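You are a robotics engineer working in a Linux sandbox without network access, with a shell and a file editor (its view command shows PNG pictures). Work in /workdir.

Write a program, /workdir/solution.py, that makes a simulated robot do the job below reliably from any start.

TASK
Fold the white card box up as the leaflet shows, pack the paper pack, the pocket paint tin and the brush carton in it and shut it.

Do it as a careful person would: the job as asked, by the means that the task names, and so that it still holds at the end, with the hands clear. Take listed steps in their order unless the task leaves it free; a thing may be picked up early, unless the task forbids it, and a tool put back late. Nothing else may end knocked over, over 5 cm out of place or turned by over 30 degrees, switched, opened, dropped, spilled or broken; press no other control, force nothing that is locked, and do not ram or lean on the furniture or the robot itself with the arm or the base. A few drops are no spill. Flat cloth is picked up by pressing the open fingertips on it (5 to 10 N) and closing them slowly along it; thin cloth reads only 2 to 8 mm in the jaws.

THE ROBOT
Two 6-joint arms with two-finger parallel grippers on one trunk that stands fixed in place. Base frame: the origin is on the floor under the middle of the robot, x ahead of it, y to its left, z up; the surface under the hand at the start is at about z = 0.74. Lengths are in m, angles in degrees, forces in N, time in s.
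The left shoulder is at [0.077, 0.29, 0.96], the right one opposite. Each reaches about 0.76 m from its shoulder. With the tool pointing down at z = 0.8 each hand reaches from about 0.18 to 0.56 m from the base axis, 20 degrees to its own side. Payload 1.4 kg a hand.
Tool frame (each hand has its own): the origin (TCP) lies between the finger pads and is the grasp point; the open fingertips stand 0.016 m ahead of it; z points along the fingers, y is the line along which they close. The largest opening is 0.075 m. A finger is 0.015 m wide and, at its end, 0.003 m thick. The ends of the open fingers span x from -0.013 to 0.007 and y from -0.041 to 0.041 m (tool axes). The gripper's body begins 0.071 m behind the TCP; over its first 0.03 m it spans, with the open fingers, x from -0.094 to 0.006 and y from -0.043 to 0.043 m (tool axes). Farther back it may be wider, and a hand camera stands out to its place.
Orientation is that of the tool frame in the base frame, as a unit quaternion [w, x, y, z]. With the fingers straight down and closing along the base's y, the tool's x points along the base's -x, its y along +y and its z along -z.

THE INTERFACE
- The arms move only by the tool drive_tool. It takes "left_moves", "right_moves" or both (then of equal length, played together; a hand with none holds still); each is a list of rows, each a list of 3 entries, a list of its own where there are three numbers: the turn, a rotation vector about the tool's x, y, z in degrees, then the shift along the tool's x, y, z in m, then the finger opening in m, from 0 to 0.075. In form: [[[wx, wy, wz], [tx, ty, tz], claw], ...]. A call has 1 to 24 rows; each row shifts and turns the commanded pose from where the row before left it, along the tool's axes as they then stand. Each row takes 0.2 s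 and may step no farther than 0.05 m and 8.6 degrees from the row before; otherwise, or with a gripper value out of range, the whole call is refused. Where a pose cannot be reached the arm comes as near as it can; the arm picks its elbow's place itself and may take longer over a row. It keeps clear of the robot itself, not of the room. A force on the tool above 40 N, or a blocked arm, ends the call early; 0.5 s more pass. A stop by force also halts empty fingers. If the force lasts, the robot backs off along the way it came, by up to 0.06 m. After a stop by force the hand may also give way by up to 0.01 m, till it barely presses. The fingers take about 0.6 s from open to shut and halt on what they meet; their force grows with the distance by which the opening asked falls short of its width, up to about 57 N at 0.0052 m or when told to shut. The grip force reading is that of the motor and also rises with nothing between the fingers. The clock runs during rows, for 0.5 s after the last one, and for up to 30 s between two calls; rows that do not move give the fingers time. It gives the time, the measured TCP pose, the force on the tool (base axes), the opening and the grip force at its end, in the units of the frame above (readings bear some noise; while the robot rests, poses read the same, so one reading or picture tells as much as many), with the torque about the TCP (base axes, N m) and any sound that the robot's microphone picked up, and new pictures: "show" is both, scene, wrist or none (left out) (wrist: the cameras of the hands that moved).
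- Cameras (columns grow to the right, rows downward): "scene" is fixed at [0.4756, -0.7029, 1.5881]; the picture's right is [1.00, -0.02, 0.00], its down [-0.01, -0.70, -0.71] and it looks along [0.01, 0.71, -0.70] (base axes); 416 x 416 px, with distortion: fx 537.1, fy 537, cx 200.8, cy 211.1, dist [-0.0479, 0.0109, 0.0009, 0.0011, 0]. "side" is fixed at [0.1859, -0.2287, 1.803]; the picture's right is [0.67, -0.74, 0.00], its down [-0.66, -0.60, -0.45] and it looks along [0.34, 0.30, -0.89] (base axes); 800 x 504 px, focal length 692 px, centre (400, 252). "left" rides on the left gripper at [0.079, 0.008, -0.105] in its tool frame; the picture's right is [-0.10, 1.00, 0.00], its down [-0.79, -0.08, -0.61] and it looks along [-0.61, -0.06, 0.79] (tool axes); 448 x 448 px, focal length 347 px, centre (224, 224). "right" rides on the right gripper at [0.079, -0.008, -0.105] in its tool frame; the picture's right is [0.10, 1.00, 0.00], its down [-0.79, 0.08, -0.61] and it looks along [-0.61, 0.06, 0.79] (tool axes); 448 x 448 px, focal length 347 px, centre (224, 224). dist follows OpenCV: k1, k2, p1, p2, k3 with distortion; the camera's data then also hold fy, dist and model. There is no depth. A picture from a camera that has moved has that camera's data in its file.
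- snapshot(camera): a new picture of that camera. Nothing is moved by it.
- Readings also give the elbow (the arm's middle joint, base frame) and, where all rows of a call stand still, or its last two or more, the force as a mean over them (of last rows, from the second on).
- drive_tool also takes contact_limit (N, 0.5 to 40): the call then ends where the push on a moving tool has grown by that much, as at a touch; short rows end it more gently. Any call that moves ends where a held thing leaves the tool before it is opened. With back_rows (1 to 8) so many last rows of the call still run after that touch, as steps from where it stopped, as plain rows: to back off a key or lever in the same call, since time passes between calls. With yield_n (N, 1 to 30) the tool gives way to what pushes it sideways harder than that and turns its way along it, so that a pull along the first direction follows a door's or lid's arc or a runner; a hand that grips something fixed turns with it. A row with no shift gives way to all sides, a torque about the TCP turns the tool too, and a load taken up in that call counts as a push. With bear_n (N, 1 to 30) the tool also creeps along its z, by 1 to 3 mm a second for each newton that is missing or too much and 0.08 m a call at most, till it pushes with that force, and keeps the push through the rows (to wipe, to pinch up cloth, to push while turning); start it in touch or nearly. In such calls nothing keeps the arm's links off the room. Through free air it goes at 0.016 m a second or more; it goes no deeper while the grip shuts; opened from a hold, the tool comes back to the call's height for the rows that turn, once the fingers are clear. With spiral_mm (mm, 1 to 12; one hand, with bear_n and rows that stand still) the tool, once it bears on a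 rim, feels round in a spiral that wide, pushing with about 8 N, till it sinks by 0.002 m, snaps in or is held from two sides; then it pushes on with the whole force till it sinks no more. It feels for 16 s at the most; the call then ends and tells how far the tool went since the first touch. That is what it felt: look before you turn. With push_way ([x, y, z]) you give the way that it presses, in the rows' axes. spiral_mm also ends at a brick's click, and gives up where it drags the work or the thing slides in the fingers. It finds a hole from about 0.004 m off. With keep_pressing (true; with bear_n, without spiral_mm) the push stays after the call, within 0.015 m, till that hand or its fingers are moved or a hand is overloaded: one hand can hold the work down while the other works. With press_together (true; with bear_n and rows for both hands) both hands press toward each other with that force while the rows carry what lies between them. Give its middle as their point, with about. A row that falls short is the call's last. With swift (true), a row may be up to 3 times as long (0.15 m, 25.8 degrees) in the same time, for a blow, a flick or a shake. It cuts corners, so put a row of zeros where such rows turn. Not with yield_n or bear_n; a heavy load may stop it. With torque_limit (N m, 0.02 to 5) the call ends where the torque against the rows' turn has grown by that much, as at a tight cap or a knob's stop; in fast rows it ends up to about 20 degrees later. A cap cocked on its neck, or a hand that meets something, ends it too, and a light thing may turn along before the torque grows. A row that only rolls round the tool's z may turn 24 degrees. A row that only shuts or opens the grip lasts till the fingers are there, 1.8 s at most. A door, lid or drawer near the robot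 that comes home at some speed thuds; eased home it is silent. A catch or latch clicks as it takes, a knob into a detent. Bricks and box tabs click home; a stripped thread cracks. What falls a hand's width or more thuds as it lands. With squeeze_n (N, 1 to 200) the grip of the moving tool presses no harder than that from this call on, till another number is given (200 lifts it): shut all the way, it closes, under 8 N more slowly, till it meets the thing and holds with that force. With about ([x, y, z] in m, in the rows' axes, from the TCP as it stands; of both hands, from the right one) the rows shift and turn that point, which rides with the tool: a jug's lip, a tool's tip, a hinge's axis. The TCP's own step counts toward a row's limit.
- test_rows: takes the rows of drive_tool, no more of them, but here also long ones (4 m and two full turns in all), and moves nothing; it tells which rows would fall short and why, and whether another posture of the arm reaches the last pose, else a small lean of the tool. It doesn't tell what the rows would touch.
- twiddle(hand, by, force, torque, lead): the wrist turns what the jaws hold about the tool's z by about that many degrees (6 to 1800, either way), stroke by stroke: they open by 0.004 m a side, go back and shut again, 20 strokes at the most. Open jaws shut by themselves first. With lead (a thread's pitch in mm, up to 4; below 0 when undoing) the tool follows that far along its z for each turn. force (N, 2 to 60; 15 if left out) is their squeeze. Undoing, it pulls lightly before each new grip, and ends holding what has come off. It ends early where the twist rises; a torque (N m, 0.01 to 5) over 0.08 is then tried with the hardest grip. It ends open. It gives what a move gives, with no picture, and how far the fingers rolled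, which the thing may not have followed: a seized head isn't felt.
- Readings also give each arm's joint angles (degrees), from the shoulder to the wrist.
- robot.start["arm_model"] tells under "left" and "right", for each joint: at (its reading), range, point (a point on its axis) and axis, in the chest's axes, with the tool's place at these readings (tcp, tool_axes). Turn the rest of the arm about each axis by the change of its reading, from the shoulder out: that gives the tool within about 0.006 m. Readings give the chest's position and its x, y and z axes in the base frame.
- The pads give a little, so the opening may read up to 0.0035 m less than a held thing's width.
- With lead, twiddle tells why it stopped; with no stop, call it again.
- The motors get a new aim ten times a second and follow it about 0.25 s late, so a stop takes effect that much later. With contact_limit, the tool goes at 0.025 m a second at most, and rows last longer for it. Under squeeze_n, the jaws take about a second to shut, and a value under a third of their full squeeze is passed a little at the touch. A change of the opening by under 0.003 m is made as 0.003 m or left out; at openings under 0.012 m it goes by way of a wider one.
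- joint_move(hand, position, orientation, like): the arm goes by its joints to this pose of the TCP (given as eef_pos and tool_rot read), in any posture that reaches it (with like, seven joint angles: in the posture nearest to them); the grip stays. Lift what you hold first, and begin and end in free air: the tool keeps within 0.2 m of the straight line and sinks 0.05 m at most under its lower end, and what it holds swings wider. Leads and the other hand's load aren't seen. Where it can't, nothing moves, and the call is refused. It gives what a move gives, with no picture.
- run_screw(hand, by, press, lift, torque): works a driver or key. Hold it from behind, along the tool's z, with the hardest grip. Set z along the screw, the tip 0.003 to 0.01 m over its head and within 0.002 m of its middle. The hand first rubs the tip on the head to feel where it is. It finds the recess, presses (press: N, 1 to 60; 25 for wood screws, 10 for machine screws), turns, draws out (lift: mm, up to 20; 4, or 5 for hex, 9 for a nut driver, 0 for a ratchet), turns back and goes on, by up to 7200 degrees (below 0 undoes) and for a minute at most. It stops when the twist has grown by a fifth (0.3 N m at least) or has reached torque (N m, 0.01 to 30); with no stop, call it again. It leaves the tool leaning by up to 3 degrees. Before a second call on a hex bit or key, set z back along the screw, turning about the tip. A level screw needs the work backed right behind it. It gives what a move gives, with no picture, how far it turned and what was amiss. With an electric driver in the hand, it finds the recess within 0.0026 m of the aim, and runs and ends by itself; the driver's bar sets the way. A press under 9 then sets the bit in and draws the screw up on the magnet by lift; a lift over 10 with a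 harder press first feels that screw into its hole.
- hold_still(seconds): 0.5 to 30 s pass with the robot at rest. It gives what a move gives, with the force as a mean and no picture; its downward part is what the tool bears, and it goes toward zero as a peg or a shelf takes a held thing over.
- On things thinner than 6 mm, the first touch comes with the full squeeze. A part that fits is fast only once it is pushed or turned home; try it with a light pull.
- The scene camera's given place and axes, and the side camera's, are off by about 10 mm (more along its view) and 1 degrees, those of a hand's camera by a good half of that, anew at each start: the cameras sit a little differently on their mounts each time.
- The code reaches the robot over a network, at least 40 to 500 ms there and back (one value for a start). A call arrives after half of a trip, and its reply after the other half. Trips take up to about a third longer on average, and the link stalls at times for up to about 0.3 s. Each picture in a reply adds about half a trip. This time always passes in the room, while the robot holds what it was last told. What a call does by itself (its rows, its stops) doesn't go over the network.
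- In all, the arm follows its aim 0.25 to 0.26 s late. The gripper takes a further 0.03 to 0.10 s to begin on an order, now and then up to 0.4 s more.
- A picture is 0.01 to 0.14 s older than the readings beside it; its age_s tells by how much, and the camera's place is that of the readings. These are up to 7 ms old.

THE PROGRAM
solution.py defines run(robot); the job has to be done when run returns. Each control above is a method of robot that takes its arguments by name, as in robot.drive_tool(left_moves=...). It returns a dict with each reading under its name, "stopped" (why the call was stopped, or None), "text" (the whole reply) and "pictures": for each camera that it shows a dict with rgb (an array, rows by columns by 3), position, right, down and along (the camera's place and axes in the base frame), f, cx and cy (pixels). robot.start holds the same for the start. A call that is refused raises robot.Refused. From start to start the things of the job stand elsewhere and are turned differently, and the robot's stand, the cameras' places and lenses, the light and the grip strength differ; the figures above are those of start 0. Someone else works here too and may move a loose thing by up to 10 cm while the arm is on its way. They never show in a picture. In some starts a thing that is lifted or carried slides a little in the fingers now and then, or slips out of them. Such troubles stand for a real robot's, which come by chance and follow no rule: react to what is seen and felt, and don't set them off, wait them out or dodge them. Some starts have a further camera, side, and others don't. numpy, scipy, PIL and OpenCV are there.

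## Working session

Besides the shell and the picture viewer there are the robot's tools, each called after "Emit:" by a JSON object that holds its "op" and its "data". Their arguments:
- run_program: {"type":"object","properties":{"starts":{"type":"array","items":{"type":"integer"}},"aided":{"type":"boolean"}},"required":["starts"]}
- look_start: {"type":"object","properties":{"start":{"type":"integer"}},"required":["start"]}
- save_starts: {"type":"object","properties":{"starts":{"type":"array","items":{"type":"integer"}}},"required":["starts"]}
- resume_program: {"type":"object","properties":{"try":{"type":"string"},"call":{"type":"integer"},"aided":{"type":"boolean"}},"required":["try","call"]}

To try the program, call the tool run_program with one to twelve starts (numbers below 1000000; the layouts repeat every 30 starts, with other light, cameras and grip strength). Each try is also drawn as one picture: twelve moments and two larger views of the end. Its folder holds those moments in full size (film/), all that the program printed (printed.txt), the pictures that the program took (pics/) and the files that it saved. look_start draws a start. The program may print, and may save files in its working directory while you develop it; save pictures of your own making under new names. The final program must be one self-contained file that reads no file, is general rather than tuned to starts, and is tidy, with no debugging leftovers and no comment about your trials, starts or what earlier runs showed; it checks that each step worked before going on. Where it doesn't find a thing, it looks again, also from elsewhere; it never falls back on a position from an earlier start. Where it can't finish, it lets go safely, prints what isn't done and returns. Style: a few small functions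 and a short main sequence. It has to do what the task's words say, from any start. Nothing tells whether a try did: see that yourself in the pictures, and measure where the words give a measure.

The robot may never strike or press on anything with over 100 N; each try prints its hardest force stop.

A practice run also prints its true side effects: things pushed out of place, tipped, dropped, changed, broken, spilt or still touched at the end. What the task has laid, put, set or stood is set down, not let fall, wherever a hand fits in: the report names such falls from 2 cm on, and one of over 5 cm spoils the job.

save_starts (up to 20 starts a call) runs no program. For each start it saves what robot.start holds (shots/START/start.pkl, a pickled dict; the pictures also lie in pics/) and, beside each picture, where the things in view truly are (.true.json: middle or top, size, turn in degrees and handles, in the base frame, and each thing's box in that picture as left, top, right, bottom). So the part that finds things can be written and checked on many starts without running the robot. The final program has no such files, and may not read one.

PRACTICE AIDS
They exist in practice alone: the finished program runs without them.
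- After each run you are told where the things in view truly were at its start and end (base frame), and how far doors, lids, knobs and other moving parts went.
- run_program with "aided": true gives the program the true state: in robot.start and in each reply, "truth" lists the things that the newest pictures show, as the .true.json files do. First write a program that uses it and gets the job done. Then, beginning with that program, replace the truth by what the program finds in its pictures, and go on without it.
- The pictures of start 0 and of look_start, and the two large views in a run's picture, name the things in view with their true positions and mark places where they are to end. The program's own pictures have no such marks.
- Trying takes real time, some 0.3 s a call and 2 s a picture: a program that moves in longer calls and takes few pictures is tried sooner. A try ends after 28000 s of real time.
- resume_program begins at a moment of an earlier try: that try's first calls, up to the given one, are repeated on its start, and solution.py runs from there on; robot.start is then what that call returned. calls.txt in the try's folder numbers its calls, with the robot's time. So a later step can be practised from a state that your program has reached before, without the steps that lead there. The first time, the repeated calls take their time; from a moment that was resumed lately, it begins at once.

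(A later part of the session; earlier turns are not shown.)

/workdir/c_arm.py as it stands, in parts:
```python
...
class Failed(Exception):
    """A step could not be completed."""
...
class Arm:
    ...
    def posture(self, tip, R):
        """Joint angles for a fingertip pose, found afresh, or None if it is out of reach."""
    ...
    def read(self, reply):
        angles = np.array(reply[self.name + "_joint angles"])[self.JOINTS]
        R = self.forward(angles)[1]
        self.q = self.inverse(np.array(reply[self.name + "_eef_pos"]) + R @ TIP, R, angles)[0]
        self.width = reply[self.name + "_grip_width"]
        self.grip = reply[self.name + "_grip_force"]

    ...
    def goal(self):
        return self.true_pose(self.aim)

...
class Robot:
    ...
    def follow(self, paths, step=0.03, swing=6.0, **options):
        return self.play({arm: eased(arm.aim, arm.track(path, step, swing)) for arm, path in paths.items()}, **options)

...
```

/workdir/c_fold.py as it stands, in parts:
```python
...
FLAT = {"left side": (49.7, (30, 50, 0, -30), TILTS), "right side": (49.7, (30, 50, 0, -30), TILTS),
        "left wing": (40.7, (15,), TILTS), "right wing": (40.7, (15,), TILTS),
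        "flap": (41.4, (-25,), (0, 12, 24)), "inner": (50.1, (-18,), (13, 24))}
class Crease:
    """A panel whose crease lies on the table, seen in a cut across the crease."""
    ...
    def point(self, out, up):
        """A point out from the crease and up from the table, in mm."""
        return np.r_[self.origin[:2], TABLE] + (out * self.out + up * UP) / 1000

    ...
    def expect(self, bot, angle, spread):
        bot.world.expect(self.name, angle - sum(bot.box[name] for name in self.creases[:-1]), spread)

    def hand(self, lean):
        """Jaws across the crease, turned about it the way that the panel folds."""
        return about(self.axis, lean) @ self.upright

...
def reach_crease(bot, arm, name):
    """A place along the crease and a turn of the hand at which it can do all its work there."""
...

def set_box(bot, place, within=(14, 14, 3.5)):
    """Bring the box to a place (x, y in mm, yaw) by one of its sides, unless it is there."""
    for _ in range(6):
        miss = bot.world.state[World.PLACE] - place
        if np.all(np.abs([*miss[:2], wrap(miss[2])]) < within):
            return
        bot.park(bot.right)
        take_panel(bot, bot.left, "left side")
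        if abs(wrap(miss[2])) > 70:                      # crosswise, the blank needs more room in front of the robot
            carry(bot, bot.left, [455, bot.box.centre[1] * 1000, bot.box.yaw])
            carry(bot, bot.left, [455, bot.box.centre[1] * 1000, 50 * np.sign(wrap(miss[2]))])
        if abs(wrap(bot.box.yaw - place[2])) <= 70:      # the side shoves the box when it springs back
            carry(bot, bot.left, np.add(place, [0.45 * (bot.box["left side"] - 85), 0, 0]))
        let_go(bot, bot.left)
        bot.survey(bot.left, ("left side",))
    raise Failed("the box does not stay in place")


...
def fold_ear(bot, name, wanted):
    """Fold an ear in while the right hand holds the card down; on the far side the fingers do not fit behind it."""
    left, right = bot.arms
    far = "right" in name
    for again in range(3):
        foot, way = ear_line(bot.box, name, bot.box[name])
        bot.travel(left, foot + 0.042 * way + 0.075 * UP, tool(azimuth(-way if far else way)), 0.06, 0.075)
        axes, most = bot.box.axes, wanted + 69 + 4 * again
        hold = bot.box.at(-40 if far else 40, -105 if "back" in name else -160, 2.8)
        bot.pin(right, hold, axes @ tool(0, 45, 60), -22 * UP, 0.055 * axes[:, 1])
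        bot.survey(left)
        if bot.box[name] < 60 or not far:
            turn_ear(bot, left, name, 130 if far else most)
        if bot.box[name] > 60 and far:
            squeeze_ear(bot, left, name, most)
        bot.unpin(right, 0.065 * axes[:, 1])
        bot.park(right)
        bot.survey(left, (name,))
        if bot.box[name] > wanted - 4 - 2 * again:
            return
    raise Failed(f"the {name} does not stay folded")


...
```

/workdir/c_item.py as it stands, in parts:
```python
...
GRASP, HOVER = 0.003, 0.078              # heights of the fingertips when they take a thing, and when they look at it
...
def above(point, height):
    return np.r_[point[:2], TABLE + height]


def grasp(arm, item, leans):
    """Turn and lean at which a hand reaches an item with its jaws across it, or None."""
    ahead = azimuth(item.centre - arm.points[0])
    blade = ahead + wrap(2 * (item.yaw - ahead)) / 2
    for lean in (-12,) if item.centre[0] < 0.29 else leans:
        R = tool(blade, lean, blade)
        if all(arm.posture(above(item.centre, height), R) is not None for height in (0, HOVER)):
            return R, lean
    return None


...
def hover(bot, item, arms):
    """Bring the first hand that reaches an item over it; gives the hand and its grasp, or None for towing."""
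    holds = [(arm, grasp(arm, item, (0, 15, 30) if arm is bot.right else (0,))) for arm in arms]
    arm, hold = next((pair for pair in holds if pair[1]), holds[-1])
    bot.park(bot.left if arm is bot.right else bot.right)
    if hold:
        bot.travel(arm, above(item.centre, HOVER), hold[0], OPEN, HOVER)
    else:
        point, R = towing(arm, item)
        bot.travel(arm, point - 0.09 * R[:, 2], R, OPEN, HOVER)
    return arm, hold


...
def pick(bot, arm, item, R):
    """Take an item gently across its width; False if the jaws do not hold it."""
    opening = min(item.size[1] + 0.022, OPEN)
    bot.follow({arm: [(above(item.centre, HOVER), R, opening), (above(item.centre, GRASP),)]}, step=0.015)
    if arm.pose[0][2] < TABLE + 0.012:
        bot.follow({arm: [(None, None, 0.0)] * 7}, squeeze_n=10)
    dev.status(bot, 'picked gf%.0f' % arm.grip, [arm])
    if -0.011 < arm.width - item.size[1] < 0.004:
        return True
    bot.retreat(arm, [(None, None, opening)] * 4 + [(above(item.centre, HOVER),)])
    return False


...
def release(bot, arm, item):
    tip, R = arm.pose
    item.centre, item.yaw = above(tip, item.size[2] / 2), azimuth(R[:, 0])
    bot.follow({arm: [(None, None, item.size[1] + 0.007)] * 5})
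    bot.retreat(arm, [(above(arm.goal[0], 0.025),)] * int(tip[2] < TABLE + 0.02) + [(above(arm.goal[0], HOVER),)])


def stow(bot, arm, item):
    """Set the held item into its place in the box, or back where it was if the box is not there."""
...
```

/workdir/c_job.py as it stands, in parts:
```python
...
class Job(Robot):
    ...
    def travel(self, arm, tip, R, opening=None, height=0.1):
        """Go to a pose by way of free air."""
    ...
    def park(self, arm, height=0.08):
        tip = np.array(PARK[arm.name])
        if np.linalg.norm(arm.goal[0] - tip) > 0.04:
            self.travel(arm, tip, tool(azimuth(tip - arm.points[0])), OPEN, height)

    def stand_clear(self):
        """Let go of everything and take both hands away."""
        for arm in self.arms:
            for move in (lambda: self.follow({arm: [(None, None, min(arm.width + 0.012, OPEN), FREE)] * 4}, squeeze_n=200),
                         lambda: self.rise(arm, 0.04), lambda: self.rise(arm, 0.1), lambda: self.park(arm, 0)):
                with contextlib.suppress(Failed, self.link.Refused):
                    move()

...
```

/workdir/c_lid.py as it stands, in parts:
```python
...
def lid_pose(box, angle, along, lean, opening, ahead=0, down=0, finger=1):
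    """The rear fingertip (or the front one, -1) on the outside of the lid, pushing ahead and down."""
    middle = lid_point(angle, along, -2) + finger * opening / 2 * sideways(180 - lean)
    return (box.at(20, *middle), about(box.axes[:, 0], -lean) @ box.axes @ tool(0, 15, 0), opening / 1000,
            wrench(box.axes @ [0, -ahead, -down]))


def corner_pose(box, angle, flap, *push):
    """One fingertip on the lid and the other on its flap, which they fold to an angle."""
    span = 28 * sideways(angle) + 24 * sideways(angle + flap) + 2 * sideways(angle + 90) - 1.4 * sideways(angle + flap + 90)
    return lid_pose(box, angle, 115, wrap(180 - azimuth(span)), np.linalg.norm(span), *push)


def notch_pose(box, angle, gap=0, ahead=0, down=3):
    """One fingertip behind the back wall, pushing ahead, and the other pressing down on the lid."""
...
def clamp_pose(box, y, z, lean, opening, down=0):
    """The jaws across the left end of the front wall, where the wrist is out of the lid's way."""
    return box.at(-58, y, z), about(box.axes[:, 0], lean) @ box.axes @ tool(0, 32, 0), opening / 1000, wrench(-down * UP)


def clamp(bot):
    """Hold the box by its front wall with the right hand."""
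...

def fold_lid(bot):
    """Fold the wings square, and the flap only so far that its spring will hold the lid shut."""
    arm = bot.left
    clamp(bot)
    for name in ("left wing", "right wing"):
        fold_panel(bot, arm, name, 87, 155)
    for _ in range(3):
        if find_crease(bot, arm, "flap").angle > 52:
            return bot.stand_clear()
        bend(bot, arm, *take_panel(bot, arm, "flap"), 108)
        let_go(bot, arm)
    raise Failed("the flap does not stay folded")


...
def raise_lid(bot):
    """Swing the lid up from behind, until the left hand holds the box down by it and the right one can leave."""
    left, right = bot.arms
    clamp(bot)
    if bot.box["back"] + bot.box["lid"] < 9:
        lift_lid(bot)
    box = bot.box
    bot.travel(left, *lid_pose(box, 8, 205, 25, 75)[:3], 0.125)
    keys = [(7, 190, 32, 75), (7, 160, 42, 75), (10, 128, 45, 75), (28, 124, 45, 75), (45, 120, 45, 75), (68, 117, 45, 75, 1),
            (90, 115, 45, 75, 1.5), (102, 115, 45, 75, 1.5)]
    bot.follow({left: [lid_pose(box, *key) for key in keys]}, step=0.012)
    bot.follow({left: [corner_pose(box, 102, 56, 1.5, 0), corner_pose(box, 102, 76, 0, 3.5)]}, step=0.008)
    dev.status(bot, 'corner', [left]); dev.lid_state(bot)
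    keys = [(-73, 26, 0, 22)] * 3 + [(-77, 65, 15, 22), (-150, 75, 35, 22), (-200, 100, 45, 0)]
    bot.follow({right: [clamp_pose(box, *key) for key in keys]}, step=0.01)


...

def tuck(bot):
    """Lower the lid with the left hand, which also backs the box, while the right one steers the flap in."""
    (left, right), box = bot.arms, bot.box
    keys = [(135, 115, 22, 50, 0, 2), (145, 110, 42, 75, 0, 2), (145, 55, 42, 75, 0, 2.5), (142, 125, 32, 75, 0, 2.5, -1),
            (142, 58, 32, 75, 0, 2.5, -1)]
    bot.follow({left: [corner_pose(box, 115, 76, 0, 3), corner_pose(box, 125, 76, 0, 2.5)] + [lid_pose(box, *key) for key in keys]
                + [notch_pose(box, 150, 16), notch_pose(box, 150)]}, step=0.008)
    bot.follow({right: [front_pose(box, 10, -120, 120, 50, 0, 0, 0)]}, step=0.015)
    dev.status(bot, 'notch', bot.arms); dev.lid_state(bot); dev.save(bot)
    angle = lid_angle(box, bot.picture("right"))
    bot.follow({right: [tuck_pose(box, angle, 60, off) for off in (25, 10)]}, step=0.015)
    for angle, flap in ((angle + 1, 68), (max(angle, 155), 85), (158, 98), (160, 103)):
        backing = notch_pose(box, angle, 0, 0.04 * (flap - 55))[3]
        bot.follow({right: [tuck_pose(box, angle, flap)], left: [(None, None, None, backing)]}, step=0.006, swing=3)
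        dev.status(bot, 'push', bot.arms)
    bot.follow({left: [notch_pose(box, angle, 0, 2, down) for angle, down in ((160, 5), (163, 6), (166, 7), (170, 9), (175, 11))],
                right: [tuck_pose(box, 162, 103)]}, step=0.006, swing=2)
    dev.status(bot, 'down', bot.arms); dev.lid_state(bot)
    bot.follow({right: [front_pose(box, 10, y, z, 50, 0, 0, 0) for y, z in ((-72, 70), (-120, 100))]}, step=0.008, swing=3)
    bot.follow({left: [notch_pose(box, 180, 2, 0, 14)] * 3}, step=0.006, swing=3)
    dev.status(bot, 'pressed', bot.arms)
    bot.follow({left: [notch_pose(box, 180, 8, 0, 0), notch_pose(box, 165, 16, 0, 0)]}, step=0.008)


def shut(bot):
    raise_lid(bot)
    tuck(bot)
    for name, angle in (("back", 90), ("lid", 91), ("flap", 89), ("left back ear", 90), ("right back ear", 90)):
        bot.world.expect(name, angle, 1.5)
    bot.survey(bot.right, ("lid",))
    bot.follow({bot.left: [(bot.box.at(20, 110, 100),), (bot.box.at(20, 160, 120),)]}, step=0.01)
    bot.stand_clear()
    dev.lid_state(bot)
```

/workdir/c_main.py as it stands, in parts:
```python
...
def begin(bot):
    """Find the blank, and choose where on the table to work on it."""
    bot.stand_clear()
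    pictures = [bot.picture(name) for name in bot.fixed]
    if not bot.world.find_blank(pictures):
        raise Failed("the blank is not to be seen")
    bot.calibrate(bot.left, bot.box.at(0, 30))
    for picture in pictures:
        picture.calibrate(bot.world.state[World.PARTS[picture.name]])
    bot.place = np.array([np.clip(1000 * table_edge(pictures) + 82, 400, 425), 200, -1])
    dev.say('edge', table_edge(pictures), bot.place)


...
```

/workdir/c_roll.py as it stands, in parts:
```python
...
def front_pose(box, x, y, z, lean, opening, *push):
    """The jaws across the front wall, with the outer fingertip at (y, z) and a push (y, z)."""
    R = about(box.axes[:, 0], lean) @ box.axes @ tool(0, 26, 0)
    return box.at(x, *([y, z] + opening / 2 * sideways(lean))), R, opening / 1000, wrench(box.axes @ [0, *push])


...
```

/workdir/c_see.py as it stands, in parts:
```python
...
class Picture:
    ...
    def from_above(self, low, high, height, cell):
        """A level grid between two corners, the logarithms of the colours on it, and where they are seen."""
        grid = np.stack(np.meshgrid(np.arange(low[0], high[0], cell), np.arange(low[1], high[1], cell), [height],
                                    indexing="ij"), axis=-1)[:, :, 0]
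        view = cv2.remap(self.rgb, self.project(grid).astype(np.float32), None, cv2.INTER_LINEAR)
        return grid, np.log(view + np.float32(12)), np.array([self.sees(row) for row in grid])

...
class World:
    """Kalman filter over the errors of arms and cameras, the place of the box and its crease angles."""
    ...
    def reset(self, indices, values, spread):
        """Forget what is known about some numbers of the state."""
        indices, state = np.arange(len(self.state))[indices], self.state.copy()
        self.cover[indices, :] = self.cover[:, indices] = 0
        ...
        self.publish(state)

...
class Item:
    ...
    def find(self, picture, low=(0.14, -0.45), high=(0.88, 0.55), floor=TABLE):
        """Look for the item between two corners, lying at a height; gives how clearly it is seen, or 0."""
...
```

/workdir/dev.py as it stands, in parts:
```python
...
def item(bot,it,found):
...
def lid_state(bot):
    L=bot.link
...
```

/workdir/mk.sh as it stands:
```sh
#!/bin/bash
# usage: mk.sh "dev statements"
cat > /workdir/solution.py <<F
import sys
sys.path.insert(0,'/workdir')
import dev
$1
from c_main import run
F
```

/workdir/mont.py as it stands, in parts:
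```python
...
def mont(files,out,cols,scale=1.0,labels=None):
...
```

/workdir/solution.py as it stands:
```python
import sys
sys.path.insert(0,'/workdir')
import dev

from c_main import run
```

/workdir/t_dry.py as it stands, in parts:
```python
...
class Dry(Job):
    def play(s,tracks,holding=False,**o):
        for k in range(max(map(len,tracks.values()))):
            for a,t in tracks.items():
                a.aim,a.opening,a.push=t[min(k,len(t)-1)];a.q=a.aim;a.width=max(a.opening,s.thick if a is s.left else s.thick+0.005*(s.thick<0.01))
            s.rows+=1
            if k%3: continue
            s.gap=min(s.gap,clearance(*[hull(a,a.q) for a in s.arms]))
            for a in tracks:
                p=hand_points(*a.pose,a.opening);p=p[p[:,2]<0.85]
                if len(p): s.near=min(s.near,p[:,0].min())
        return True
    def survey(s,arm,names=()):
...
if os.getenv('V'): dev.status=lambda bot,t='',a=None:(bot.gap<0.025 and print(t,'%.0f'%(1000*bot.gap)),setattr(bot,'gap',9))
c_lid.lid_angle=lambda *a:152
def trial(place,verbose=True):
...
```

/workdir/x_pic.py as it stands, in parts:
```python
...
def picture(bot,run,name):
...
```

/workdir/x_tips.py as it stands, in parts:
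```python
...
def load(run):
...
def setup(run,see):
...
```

```bash
cd /workdir && python3 mont.py v/a.png 4 0.7 runs/095_start10/pics/{610_right,612_right,634_right}.png $(ls runs/095_start10/pics/*left.png | tail -5 | head -1); cat > t_c.py <<'E'
from x_tips import *
LAY=pickle.load(open('lay.pkl','rb'))
class L: start=pickle.load(open('shots/18/start.pkl','rb'))
bot=Job(L());arm=bot.left
poses = [(28, 0, -3), (15, 80, 0), (-45, 80, 0), (10, 15, 18), (5, 20, 35), (-15, 25, 35), (-35, 5, 10)]
print(arm.low,arm.high)
for s in range(30):
    b=LAY[s]['box'];pl=[1000*b['centre'][0],1000*b['centre'][1],b['yaw']];bot.world.reset(World.PLACE,pl,1)
    try: r=reach_crease(bot,arm,'left side').hold
    except Failed: r=[[int(arm.posture(c.point(o,u),c.hand(l)) is not None) for o,u,l in poses] for c in(Crease(bot.box,'left side',30,k,0) for k in(1,-1))]
    print(s,np.round(pl),r,end='; ')
E
python3 t_c.py
```

```text
[-148.  -88.   22.  -88.    2. -118.] [173. 118. 175.  88. 178. 118.]
0 [475. 132.  18.] (30, -1, 12); 1 [436. 172.   2.] (30, 1, 0); 2 [550. 294.  35.] (30, -1, 24); 3 [448. 217.  25.] (30, -1, 0); 4 [435. 203.  10.] (30, 1, 0); 5 [391. 192.   7.] (30, 1, 0); 6 [404.  84.   2.] (30, -1, 0); 7 [442. 291. 141.] (30, 1, 0); 8 [443. 182.  10.] (30, 1, 0); 9 [425. 239.  24.] (30, -1, 0); 10 [391. 192. -25.] (30, 1, 0); 11 [421. 153. -10.] (30, 1, 0); 12 [342. 115.  -3.] (30, -1, 0); 13 [427. 237.  -1.] (30, 1, 0); 14 [503.  72.  23.] (50, -1, 12); 15 [421. 216.  12.] (30, 1, 0); 16 [461. 295.  -6.] (30, -1, 0); 17 [520. 152.  15.] (50, 1, -12); 18 [425.  82.   0.] (50, -1, 0); 19 [344. 161.   6.] (30, -1, 0); 20 [508.  93.  24.] (30, -1, 12); 21 [487. 139. -24.] [[1, 1, 1, 1, 0, 0, 1], [1, 1, 1, 1, 0, 0, 1]]; 22 [505.  28.  20.] (30, -1, 24); 23 [468. 126. -13.] (-30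, 1, -24); 24 [546. 135.  18.] (30, -1, 36); 25 [542. 153.  38.] (30, -1, 12); 26 [495. 257.   9.] (30, 1, -24); 27 [498. 180. -33.] (30, -1, -24); 28 [457. 154.   5.] (30, 1, 0); 29 [401. 173.  13.] (30, -1, 0); 
```

View /workdir/v/a.png

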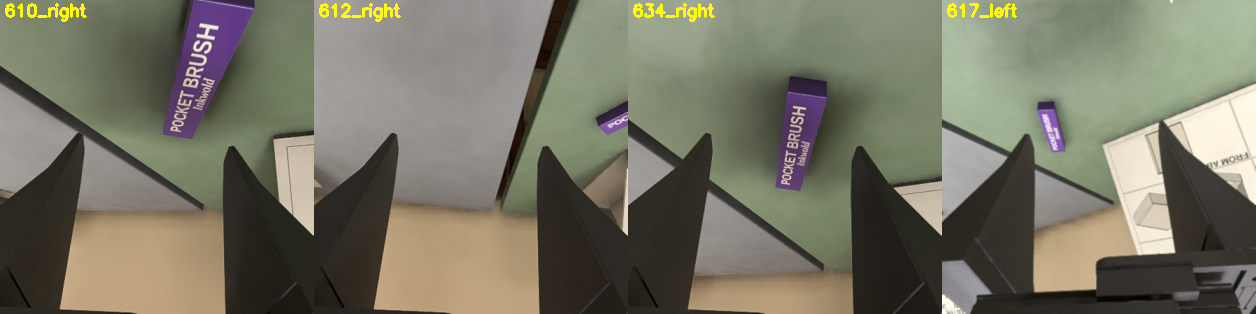

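```bash
cd /workdir && python3 - <<'E'
s=open('c_item.py').read()
s=s.replace('''def grasp(arm''','''def before(item, R):
    """Where the fingertips hover to point at an item."""
    return above(item.centre - HOVER * R[:, 2], HOVER)


def grasp(arm''')
s=s.replace("all(arm.posture(above(item.centre, height), R) is not None for height in (0, HOVER))","all(arm.posture(tip, R) is not None for tip in (above(item.centre, 0), before(item, R)))")
s=s.replace("bot.travel(arm, above(item.centre, HOVER), hold[0], OPEN, HOVER)","bot.travel(arm, before(item, hold[0]), hold[0], OPEN, HOVER)")
s=s.replace("[(above(item.centre, HOVER), R, opening),","[(before(item, R), R, opening),").replace("* 4 + [(above(item.centre, HOVER),)])","* 4 + [(before(item, R),)])")
s=s.replace("[(above(arm.goal[0], HOVER),)])\n\n\ndef stow","[(before(item, R),)])\n\n\ndef stow")
open('c_item.py','w').write(s)
s=open('c_fold.py').read()
s=s.replace('''    poses = [(28, 0, -3), (15, 80, 0), (-45, 80, 0), (10, 15, 18), (5, 20, 35), (-15, 25, 35), (-35, 5, 10)]
    for tilt, along, blade in itertools.product(FLAT[name][2], FLAT[name][1], (1, -1)):
''','''    for most, tilt, along, blade in itertools.product((35, 28, 21), FLAT[name][2], FLAT[name][1], (1, -1)):
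        poses = [(5, 20, most), (-15, 25, most), (28, 0, -3), (15, 80, 0), (-45, 80, 0), (10, 15, 18), (-35, 5, 10)]
''')
open('c_fold.py','w').write(s)
s=open('c_lid.py').read()
s=s.replace('''def fold_lid(bot):''','''def unclamp(bot):
    keys = [(-73, 26, 0, 22)] * 3 + [(-77, 65, 15, 22), (-150, 75, 35, 22), (-200, 100, 45, 0)]
    bot.follow({bot.right: [clamp_pose(bot.box, *key) for key in keys]}, step=0.01)


def fold_lid(bot):''')
s=s.replace('''    keys = [(-73, 26, 0, 22)] * 3 + [(-77, 65, 15, 22), (-150, 75, 35, 22), (-200, 100, 45, 0)]
    bot.follow({right: [clamp_pose(box, *key) for key in keys]}, step=0.01)
''','''    unclamp(bot)
''').replace('''    left, right = bot.arms
    clamp(bot)
    if bot.box["back"]''','''    left = bot.left
    clamp(bot)
    if bot.box["back"]''')
s=s.replace("            return bot.stand_clear()\n","            unclamp(bot)\n            return bot.survey(arm)\n")
a=s.index('def tuck(bot)')
s=s[:a]+'''def tip_lid(bot):
    """Bring the lid over, and move the left hand's fingers to either side of its hinge."""
    box = bot.box
    keys = [(135, 115, 22, 50, 0, 2), (145, 110, 42, 75, 0, 2), (145, 55, 42, 75, 0, 2.5), (142, 125, 32, 75, 0, 2.5, -1),
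            (142, 58, 32, 75, 0, 2.5, -1)]
    bot.follow({bot.left: [corner_pose(box, 115, 76, 0, 3), corner_pose(box, 125, 76, 0, 2.5)]
                + [lid_pose(box, *key) for key in keys]}, step=0.008)


def tuck(bot):
    """Lower the lid with the left hand, which also backs the box, while the right one steers the flap in."""
    (left, right), box = bot.arms, bot.box
    bot.follow({left: [notch_pose(box, 150, 16), notch_pose(box, 150)]}, step=0.008)
'''+s[s.index('    bot.follow({right: [front_pose(box, 10, -120, 120'):s.index('def shut(bot)')]+'''def is_shut(bot):
    for name, angle in (("back", 90), ("flap", 89), ("left back ear", 90), ("right back ear", 90)):
        bot.world.expect(name, angle, 1.5)
    bot.world.expect("lid", 84, 10)
    bot.survey(bot.right, ("lid",))
    dev.lid_state(bot)
    return bot.box["lid"] > 84


def shut(bot):
    raise_lid(bot)
    tip_lid(bot)
    for _ in range(3):
        tuck(bot)
        if is_shut(bot):
            break
    bot.follow({bot.left: [(bot.box.at(20, 110, 100),), (bot.box.at(20, 160, 120),)]}, step=0.01)
    bot.park(bot.left)
    if not is_shut(bot):
        raise Failed("the lid does not stay shut")
    bot.park(bot.right)
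'''
open('c_lid.py','w').write(s)
s=open('c_main.py').read()
s=s.replace("82, 400, 425), 200, -1]","82, 408, 422), 197, -1]")
open('c_main.py','w').write(s)
s=open('c_fold.py').read()
s=s.replace("within=(14, 14, 3.5)","within=(13, 14, 3.5)")
open('c_fold.py','w').write(s)
s=open('t_dry.py').read()
s=s.replace("            s.rows+=1\n","            s.rows+=1;s.clicks=2\n").replace("c_lid.lid_angle=lambda","c_lid.is_shut=lambda b:True\nc_lid.lid_angle=lambda")
open('t_dry.py','w').write(s)
E
python3 t_dry.py 395,211,-4.5 435,211,-4.5 435,183,2.5 395,183,2.5 435,211,2.5 435,183,-4.5; python3 t_c.py | tr ';' '\n' | grep " 21 "; ./mk.sh "dev.RESUME=('095_start10',527);dev.ONCE=True"
```

```text
(395, 211, -4.5) 2347 rfE[ gap15 x199 ] lfE[ gap16 x244 ] roll[ gap13 x206 ] lid[ gap91 x178 ] shut[ gap60 x178 ]
(435, 211, -4.5) 2173 rfE[ gap15 x239 ] lfE[ gap18 x284 ] roll[ gap13 x246 ] shut[FAIL the left hand cannot get there @shut>raise_lid>travel gap46 x218 ]
(435, 183, 2.5) 2339 rfE[ gap15 x267 ] lfE[ gap19 x305 ] roll[ gap13 x258 ]
(395, 183, 2.5) 2329 rfE[ gap15 x227 ] lfE[ gap19 x265 ] roll[ gap13 x218 ]
(435, 211, 2.5) 2355 rfE[ gap15 x267 ] roll[ gap13 x258 ]
(435, 183, -4.5) 2336 rfE[ gap15 x239 ] lfE[ gap19 x284 ] roll[ gap13 x246 ]
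 21 [487. 139. -24.] (30, -1, -12)
```

Emit:
{"op": "resume_program", "data": {"try": "095_start10", "call": 527, "aided": true}}

```text
start 10: the program ran to its end; ended at 1296 s after 36 calls; force stops 0; side effects: none; picture: runs/096_start10/film.png
truly, at the start (base frame, m): white card box middle [0.391, 0.192, 0.741], turned -25.0 degrees; paper pack middle [0.427, -0.098, 0.748], turned -151.0 degrees; white card box inside top [0.392, 0.194, 0.743], turned -25.0 degrees; pocket paint tin middle [0.3, -0.127, 0.749], turned -124.0 degrees; brush carton middle [0.561, -0.11, 0.748], turned 144.0 degrees; white card box left side middle [0.29, 0.239, 0.741], turned to -0.0 degrees (shut 90.0, open 0.0); white card box front wall middle [0.349, 0.1, 0.741], turned to -0.0 degrees (shut 90.0, open 0.0); white card box left front ear middle [0.247, 0.146, 0.741], turned to -0.0 degrees (shut 90.0, open 0.0); white card box wall top middle [0.337, 0.074, 0.741], turned to -0.0 degrees (shut 90.0, open 0.0); white card box back wall middle [0.434, 0.285, 0.741], turned to -0.0 degrees (shut 90.0, open 0.0); white card box inner wall middle [0.325, 0.049, 0.741], turned to 0.0 degrees (shut 90.0, open 0.0); white card box left back ear middle [0.333, 0.331, 0.741], turned to 0.0 degrees (shut 90.0, open 0.0); white card box right side middle [0.493, 0.145, 0.741], turned to 0.0 degrees (shut 90.0, open 0.0); white card box right front ear middle [0.45, 0.052, 0.741], turned to -0.0 degrees (shut 90.0, open 0.0); white card box right back ear middle [0.535, 0.237, 0.741], turned to 0.0 degrees (shut 90.0, open 0.0); white card box lid middle [0.474, 0.372, 0.741], turned to 0.0 degrees (shut 90.0, open 0.0)
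truly, at the end (base frame, m): white card box middle [0.389, 0.202, 0.741], turned -1.0 degrees; paper pack middle [0.36, 0.24, 0.751], turned 179.0 degrees; white card box inside top [0.389, 0.204, 0.743], turned -1.0 degrees; pocket paint tin middle [0.366, 0.174, 0.752], turned -1.0 degrees; brush carton middle [0.561, -0.11, 0.748], turned 144.0 degrees; white card box left lid wing middle [0.311, 0.405, 0.761], turned to 85.4 degrees (shut 90.0, open 0.0); white card box lid flap middle [0.396, 0.482, 0.759], turned to 60.5 degrees (shut 90.0, open 0.0); white card box left back ear middle [0.332, 0.281, 0.766], turned to 80.4 degrees (shut 90.0, open 0.0); white card box lid middle [0.394, 0.4, 0.742], turned to -0.1 degrees (shut 90.0, open 0.0); brass thumb nut middle [0.319, 0.7, 0.746], turned -90.0 degrees; white card box back wall middle [0.392, 0.304, 0.742], turned to 0.0 degrees (shut 90.0, open 0.0); white card box left side middle [0.303, 0.204, 0.767], turned to 90.1 degrees (shut 90.0, open 0.0); white card box right lid wing middle [0.477, 0.401, 0.761], turned to 88.9 degrees (shut 90.0, open 0.0); brass thumb nut middle [0.319, 0.76, 0.746], turned -90.0 degrees; white page block middle [0.484, 0.666, 0.801], turned 0.0 degrees; white card box right back ear middle [0.45, 0.272, 0.767], turned to 93.4 degrees (shut 90.0, open 0.0)
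truly, parts that move: white card box left side turns from 90 (shut) to 0 (open) degrees: -0 at the start, -0 to 139.3 on the way, 90.1 at the end; white card box front wall turns from 90 (shut) to 0 (open) degrees: -0 at the start, -0.5 to 90.6 on the way, 89.5 at the end; white card box left front ear turns from 90 (shut) to 0 (open) degrees: -0 at the start, -9.9 to 154.8 on the way, 89.6 at the end; white card box wall top turns from 90 (shut) to 0 (open) degrees: -0 at the start, -0.1 to 86.5 on the way, 82.4 at the end; white card box back wall turns from 90 (shut) to 0 (open) degrees: -0 at the start, -4.1 to 1.5 on the way, 0 at the end; white card box inner wall turns from 90 (shut) to 0 (open) degrees: 0 at the start, 0 to 124 on the way, 96.7 at the end; white card box left back ear turns from 90 (shut) to 0 (open) degrees: 0 at the start, -9.9 to 160.1 on the way, 80.4 at the end; white card box right side turns from 90 (shut) to 0 (open) degrees: 0 at the start, 0 to 140.4 on the way, 89 at the end
```

```bash
cd /workdir; cat runs/096_start10/log.txt | cut -c1-140
```

```text
== pack the brush carton t=1194 real=1162 saved at 527
530 brush carton NOT FOUND 576 -112 144 score 0.54 | -15 2 0 z8 t0
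537 brush carton NOT FOUND 574 -112 144 score 0.48 | -13 2 0 z8 t0
540 brush carton NOT FOUND 566 -120 153 score 0.48 | -5 10 -9 z8 t0
544 brush carton NOT FOUND 556 -114 144 score 0.45 | 5 4 0 z8 t0
548 brush carton NOT FOUND 548 -118 144 score 0.30 | 13 8 0 z8 t0
  ! 559 right hand out of reach, approached as far as the arm can: row 18 (row 18: joint 4 at its end (1 is at the shoulder); short by 0.01 
Trouble: the brush carton is not to be seen
   at limit right [ 19.  70.  21.  86. 104.  53.] 0.0005
Not done: pack the brush carton, shut the box
```

```bash
cd /workdir && grep "559" runs/096_start10/log.txt; ls runs/096_start10/pics | grep png | tail -14 | tr '\n' ' '; python3 x_tips.py 095_start10 520 641 644 1;  cat > t_c.py <<'E'
from x_pic import *
bot=setup('095_start10',520)
f=sorted(glob.glob('runs/096_start10/pics/*_right.png'))[-7]
for n,A in load('096_start10'):
    if n>=555: print(n,np.round(A[1][0]),np.round(A[1][2]))
P=picture(bot,'096_start10',f.split('/')[-1][:-4]);it=bot.items[2];c=np.array([.56,-.11,.748])
print(f,it.find(P,c-.19,c+.19),it.score)
g,view,seen=P.from_above(c-.19,c+.19,.756,.002);im=(np.exp(view)-12).clip(0,255).astype(np.uint8)[...,::-1].copy();im[~seen]//=3
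from mont import mont
mont([P.rgb[...,::-1]//(1+P.hidden[...,None]).astype(np.uint8),cv2.resize(im,(448,448))],'v/a.png',2,0.7)
E
python3 t_c.py
```

```text
  ! 559 right hand out of reach, approached as far as the arm can: row 18 (row 18: joint 4 at its end (1 is at the shoulder); short by 0.01 m and 0.0 degrees)
587_left.png 590_right.png 595_side.png 597_right.png 598_scene.png 600_right.png 602_right.png 604_right.png 606_right.png 608_right.png 610_right.png 612_right.png 615_left.png 617_left.png 641 tips 115,-323,66   158,-262,60 lean -12 goal 141,-287,78 q-aim [  0.3  10.2 -16.6  11.    1.9   0.1] F -2,-1,0 gf 0.1
642 tips 115,-324,66   158,-262,60 lean -12 goal 141,-287,78 q-aim [  0.2  10.1 -16.6  11.2   1.8   0. ] F -2,-0,1 gf 0.1
643 tips 115,-324,66   158,-262,60 lean -12 goal 141,-287,100 q-aim [  0.2   9.4 -10.1   5.4   1.8   0. ] F -2,-1,1 gf 0.0
644 tips -218,-697,230   -160,-649,229 lean -1 goal -187,-674,230 q-aim [ 0.3 -0.9  0.8 -0.5  1.   1. ] F 3,-2,0 gf 0.1
556 [-50.  -1. 104.  79.  91.   0.] [-44.  -0.  98.  84.  95.   5.]
558 [-50.  -1. 104.  79.  91.   0.] [-44.  -0.  98.  84.  95.   5.]
559 [ 23.  70.  26.  77. 103.  58.] [ 19.  73.  22.  84. 104.  53.]
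560 [ 19.  73.  22.  84. 104.  53.] [ 19.  73.  22.  84. 105.  54.]
561 [ 19.  73.  22.  84. 104.  53.] [ 19.  73.  22.  83. 105.  54.]
562 [ 19.  70.  21.  86. 104.  53.] [ 19.  71.  22.  85. 105.  54.]
563 [-50.  -1. 104.  79.  91.   0.] [-49.  -5. 109.  76.  90.   2.]
runs/096_start10/pics/600_right.png 0.0 0.48448113
```

View /workdir/v/a.png

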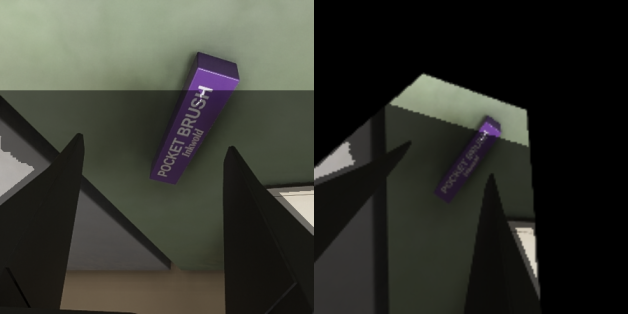

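```bash
cd /workdir; wc -l c_*.py dev.py; cat mk.sh; cat dev.py
```

```text
  325 c_arm.py
  145 c_box.py
  324 c_fold.py
  204 c_item.py
  102 c_job.py
  178 c_lid.py
   63 c_main.py
  101 c_roll.py
  377 c_see.py
   83 dev.py
 1902 total
#!/bin/bash
# usage: mk.sh "dev statements"
cat > /workdir/solution.py <<F
import sys
sys.path.insert(0,'/workdir')
import dev
$1
from c_main import run
F
"""Development hooks; every line that mentions dev is stripped from the final program."""
import pickle, os, sys, time, numpy as np, cv2
np.set_printoptions(precision=3,suppress=True,linewidth=200)
SHORT={'left side':'L','right side':'R','left back ear':'LB','right back ear':'RB','left front ear':'LF','right front ear':'RF','back wall':'back','front wall':'front','wall top':'top','inner wall':'inner','lid':'lid','lid flap':'flap','left lid wing':'LW','right lid wing':'RW','pocket paint tin':'paint tin'}
KEY={'left side':'L','right side':'R','left back ear':'LB','right back ear':'RB','left front ear':'LF','right front ear':'RF','left wing':'LW','right wing':'RW'}
RESUME=None;ONCE=False;UNTIL=None;NOSIDE=False;note='';T0=time.time()
START=int(os.getcwd().split('start')[-1]) if 'start' in os.getcwd() else -1
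class Link:
    def __init__(s,robot,n=0):
        s.r=robot;s.start=robot.start;s.Refused=robot.Refused;s.n=n;s.truth={};s.seen={};s.note(robot.start)
        if NOSIDE: s.start['pictures'].pop('side',None)
        if START>=0: sys.stdout=open('log.txt','w',buffering=1)
    def note(s,r):
        for t in r.get('truth') or []:
            k=t['name'].replace('white card box ','');k=SHORT.get(k,k);s.truth[k]=t;s.seen[k]=s.n
    def __getattr__(s,name):
        def call(**kw):
            s.n+=1;r=getattr(s.r,name)(**kw);s.note(r)
            if r['stopped']: print('  STOP',s.n,r['stopped'][:110])
            for l in r['text'].split('\n'):
                if any(w in l for w in('short','sound','heard','click','thud','out of reach')): print('  !',s.n,l[:200])
            return r
        return call
    def angles(s):
        old=s.__dict__.setdefault('old',{});new={k:t['now'] for k,t in s.truth.items() if 'now' in t and abs(t['now']-old.get(k,0))>2.5};old.update(new)
        return ' '.join('%s=%.0f'%x for x in new.items())
def say(*a): print('  ',*a)
def draw(w,p):
    px,n,free,_,_=w.linearise(p,w.state);im=p.rgb[...,::-1].copy()
    for u,k,f in zip(px,n,free):
        cv2.line(im,tuple(np.rint(u*16).astype(int)),tuple(np.rint((u+2*k)*16).astype(int)),(0,0,255) if f else (255,0,0),1,cv2.LINE_AA,4)
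    return im
def save(bot):
    w=bot.world
    pickle.dump(([a.__dict__ for a in bot.arms],{k:v for k,v in bot.__dict__.items() if k not in('link','left','right','arms','reply','world','items')},[i.__dict__ for i in bot.items],bot.link.truth,w.state,w.cover),open(f'state_{bot.link.n}.pkl','wb'));print('saved at',bot.link.n)
def restore(bot,run,n):
    A,extra,I,truth,x,P=pickle.load(open(f'/workdir/runs/{run}/state_{n}.pkl','rb'))
    for a,d in zip(bot.arms,A): a.__dict__.update(d)
    for a,d in zip(bot.items,I): a.centre,a.yaw=d['centre'],d['yaw']
    bot.__dict__.update(extra);bot.world.cover=P;bot.world.publish(x)
    bot.link.n=n;bot.link.seen={**{k:0 for k in truth},**{k:n for k in bot.link.truth}};bot.link.truth={**truth,**bot.link.truth};bot.link.angles()
def resume(bot,steps):
    names=[s[0] for s in steps]
    if UNTIL: steps=steps[:[UNTIL in n for n in names].index(True)+1]+[('stop',lambda bot:None)]
    if RESUME:
        restore(bot,*RESUME);steps=steps[names.index(bot.stage):]
    return steps
def stage(bot,name):
    bot.stage=name;print('==',name,'t=%.0f real=%.0f'%(bot.reply.get('time',0),time.time()-T0),end=' ');save(bot)
def felt(a):
    G=a.give(a.q)[:,:3];e=getattr(a,'sent',a.q)-a.q;W=1/np.array([0.35,1.25,0.8,0.55,0.7,0.6])
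    return np.linalg.lstsq(G*W[:,None],e*W,rcond=None)[0]
def error(bot):
    c=bot.box.centre;x=bot.link.truth.get('white card box')
    return '' if not x else '| %.0f %.0f %.0f t%s'%(1000*(x['centre'][0]-c[0]),1000*(x['centre'][1]-c[1]),(x['yaw']-bot.box.yaw+180)%360-180,x['tilt'])
def status(bot,t='',arms=None):
    L=bot.link;c,B=bot.box.centre,bot.box.axes
    i=lambda v:','.join('%.0f'%k for k in v)
    f=lambda a:'%s(%s)F(%s)g%.0f'%(a.name[0],i(1000*B.T@(a.pose[0]-c)),i(B.T@felt(a)),1000*a.width)
    print(L.n,t,*[f(a) for a in arms or []],L.angles(),error(bot))
def true_angle(bot,n): return bot.link.truth.get(KEY.get(n,n),{}).get('now',np.nan)
def leaned(bot,a,c):
    z=a.pose[1][:,2];return np.degrees(np.arctan2(z@c.out,-z[2]))
def prised(bot,arm,crease):
    print('  prise',note,'lean %.0f g%.0f/%.0f gf%.0f'%(leaned(bot,arm,crease),1000*arm.width,1000*arm.opening,arm.grip),[true_angle(bot,n) for n in crease.creases],'guess %.0f'%bot.box[crease.name])
def check(bot,pictures,names,shares):
    from c_box import NAMES
    w=bot.world
    print(bot.link.n,'see',*['%s %.0f/%.0f'%(KEY.get(n,n),bot.box[n],true_angle(bot,n)) for n in names],'at %.0f %.0f %.0f'%tuple(w.state[w.PLACE]),np.round(shares,1) if min(shares)<0.6 else '',error(bot))
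    for p in pictures: cv2.imwrite('see_%03d_%s.jpg'%(bot.link.n,p.name),draw(w,p))
    pickle.dump((pictures,w.state,w.cover,names,[true_angle(bot,n) for n in NAMES]),open('see_%03d.pkl'%bot.link.n,'wb'))
def item(bot,it,found):
    t=bot.link.truth.get(it.name)
    print(bot.link.n,it.name,'found' if found else 'NOT FOUND','%.0f %.0f %.0f score %.2f'%(*1000*it.centre[:2],it.yaw,it.score),'' if not t else '| %.0f %.0f %.0f z%.0f t%s'%(*1000*(t['centre']-it.centre)[:2],(t['yaw']-it.yaw+90)%180-90,1000*t['centre'][2]-740,t['tilt']))
def lid_state(bot):
    L=bot.link
    if 'white card box' in L.truth: print('     ',*['%s%s %.0f'%(k,'' if L.seen[k]>=L.n-1 else '?',L.truth[k]['now']) for k in('back','lid','flap','LW','RW') if k in L.truth])
def roll_state(bot):
    L=bot.link
    if 'white card box' in L.truth: print('     ',*['%s%s %.1f'%(k,'' if L.seen[k]>=L.n else '?',L.truth[k]['now']) for k in('front','top','inner') if k in L.truth])
JOINTS=[]
def joints(bot):
    with open('joints.pkl','ab') as f: pickle.dump((bot.link.n,[(a.aim,getattr(a,'sent',a.aim),a.q,a.heading,a.push,a.width,a.grip,bot.reply[a.name+'_ft_force']) for a in bot.arms]),f)
```

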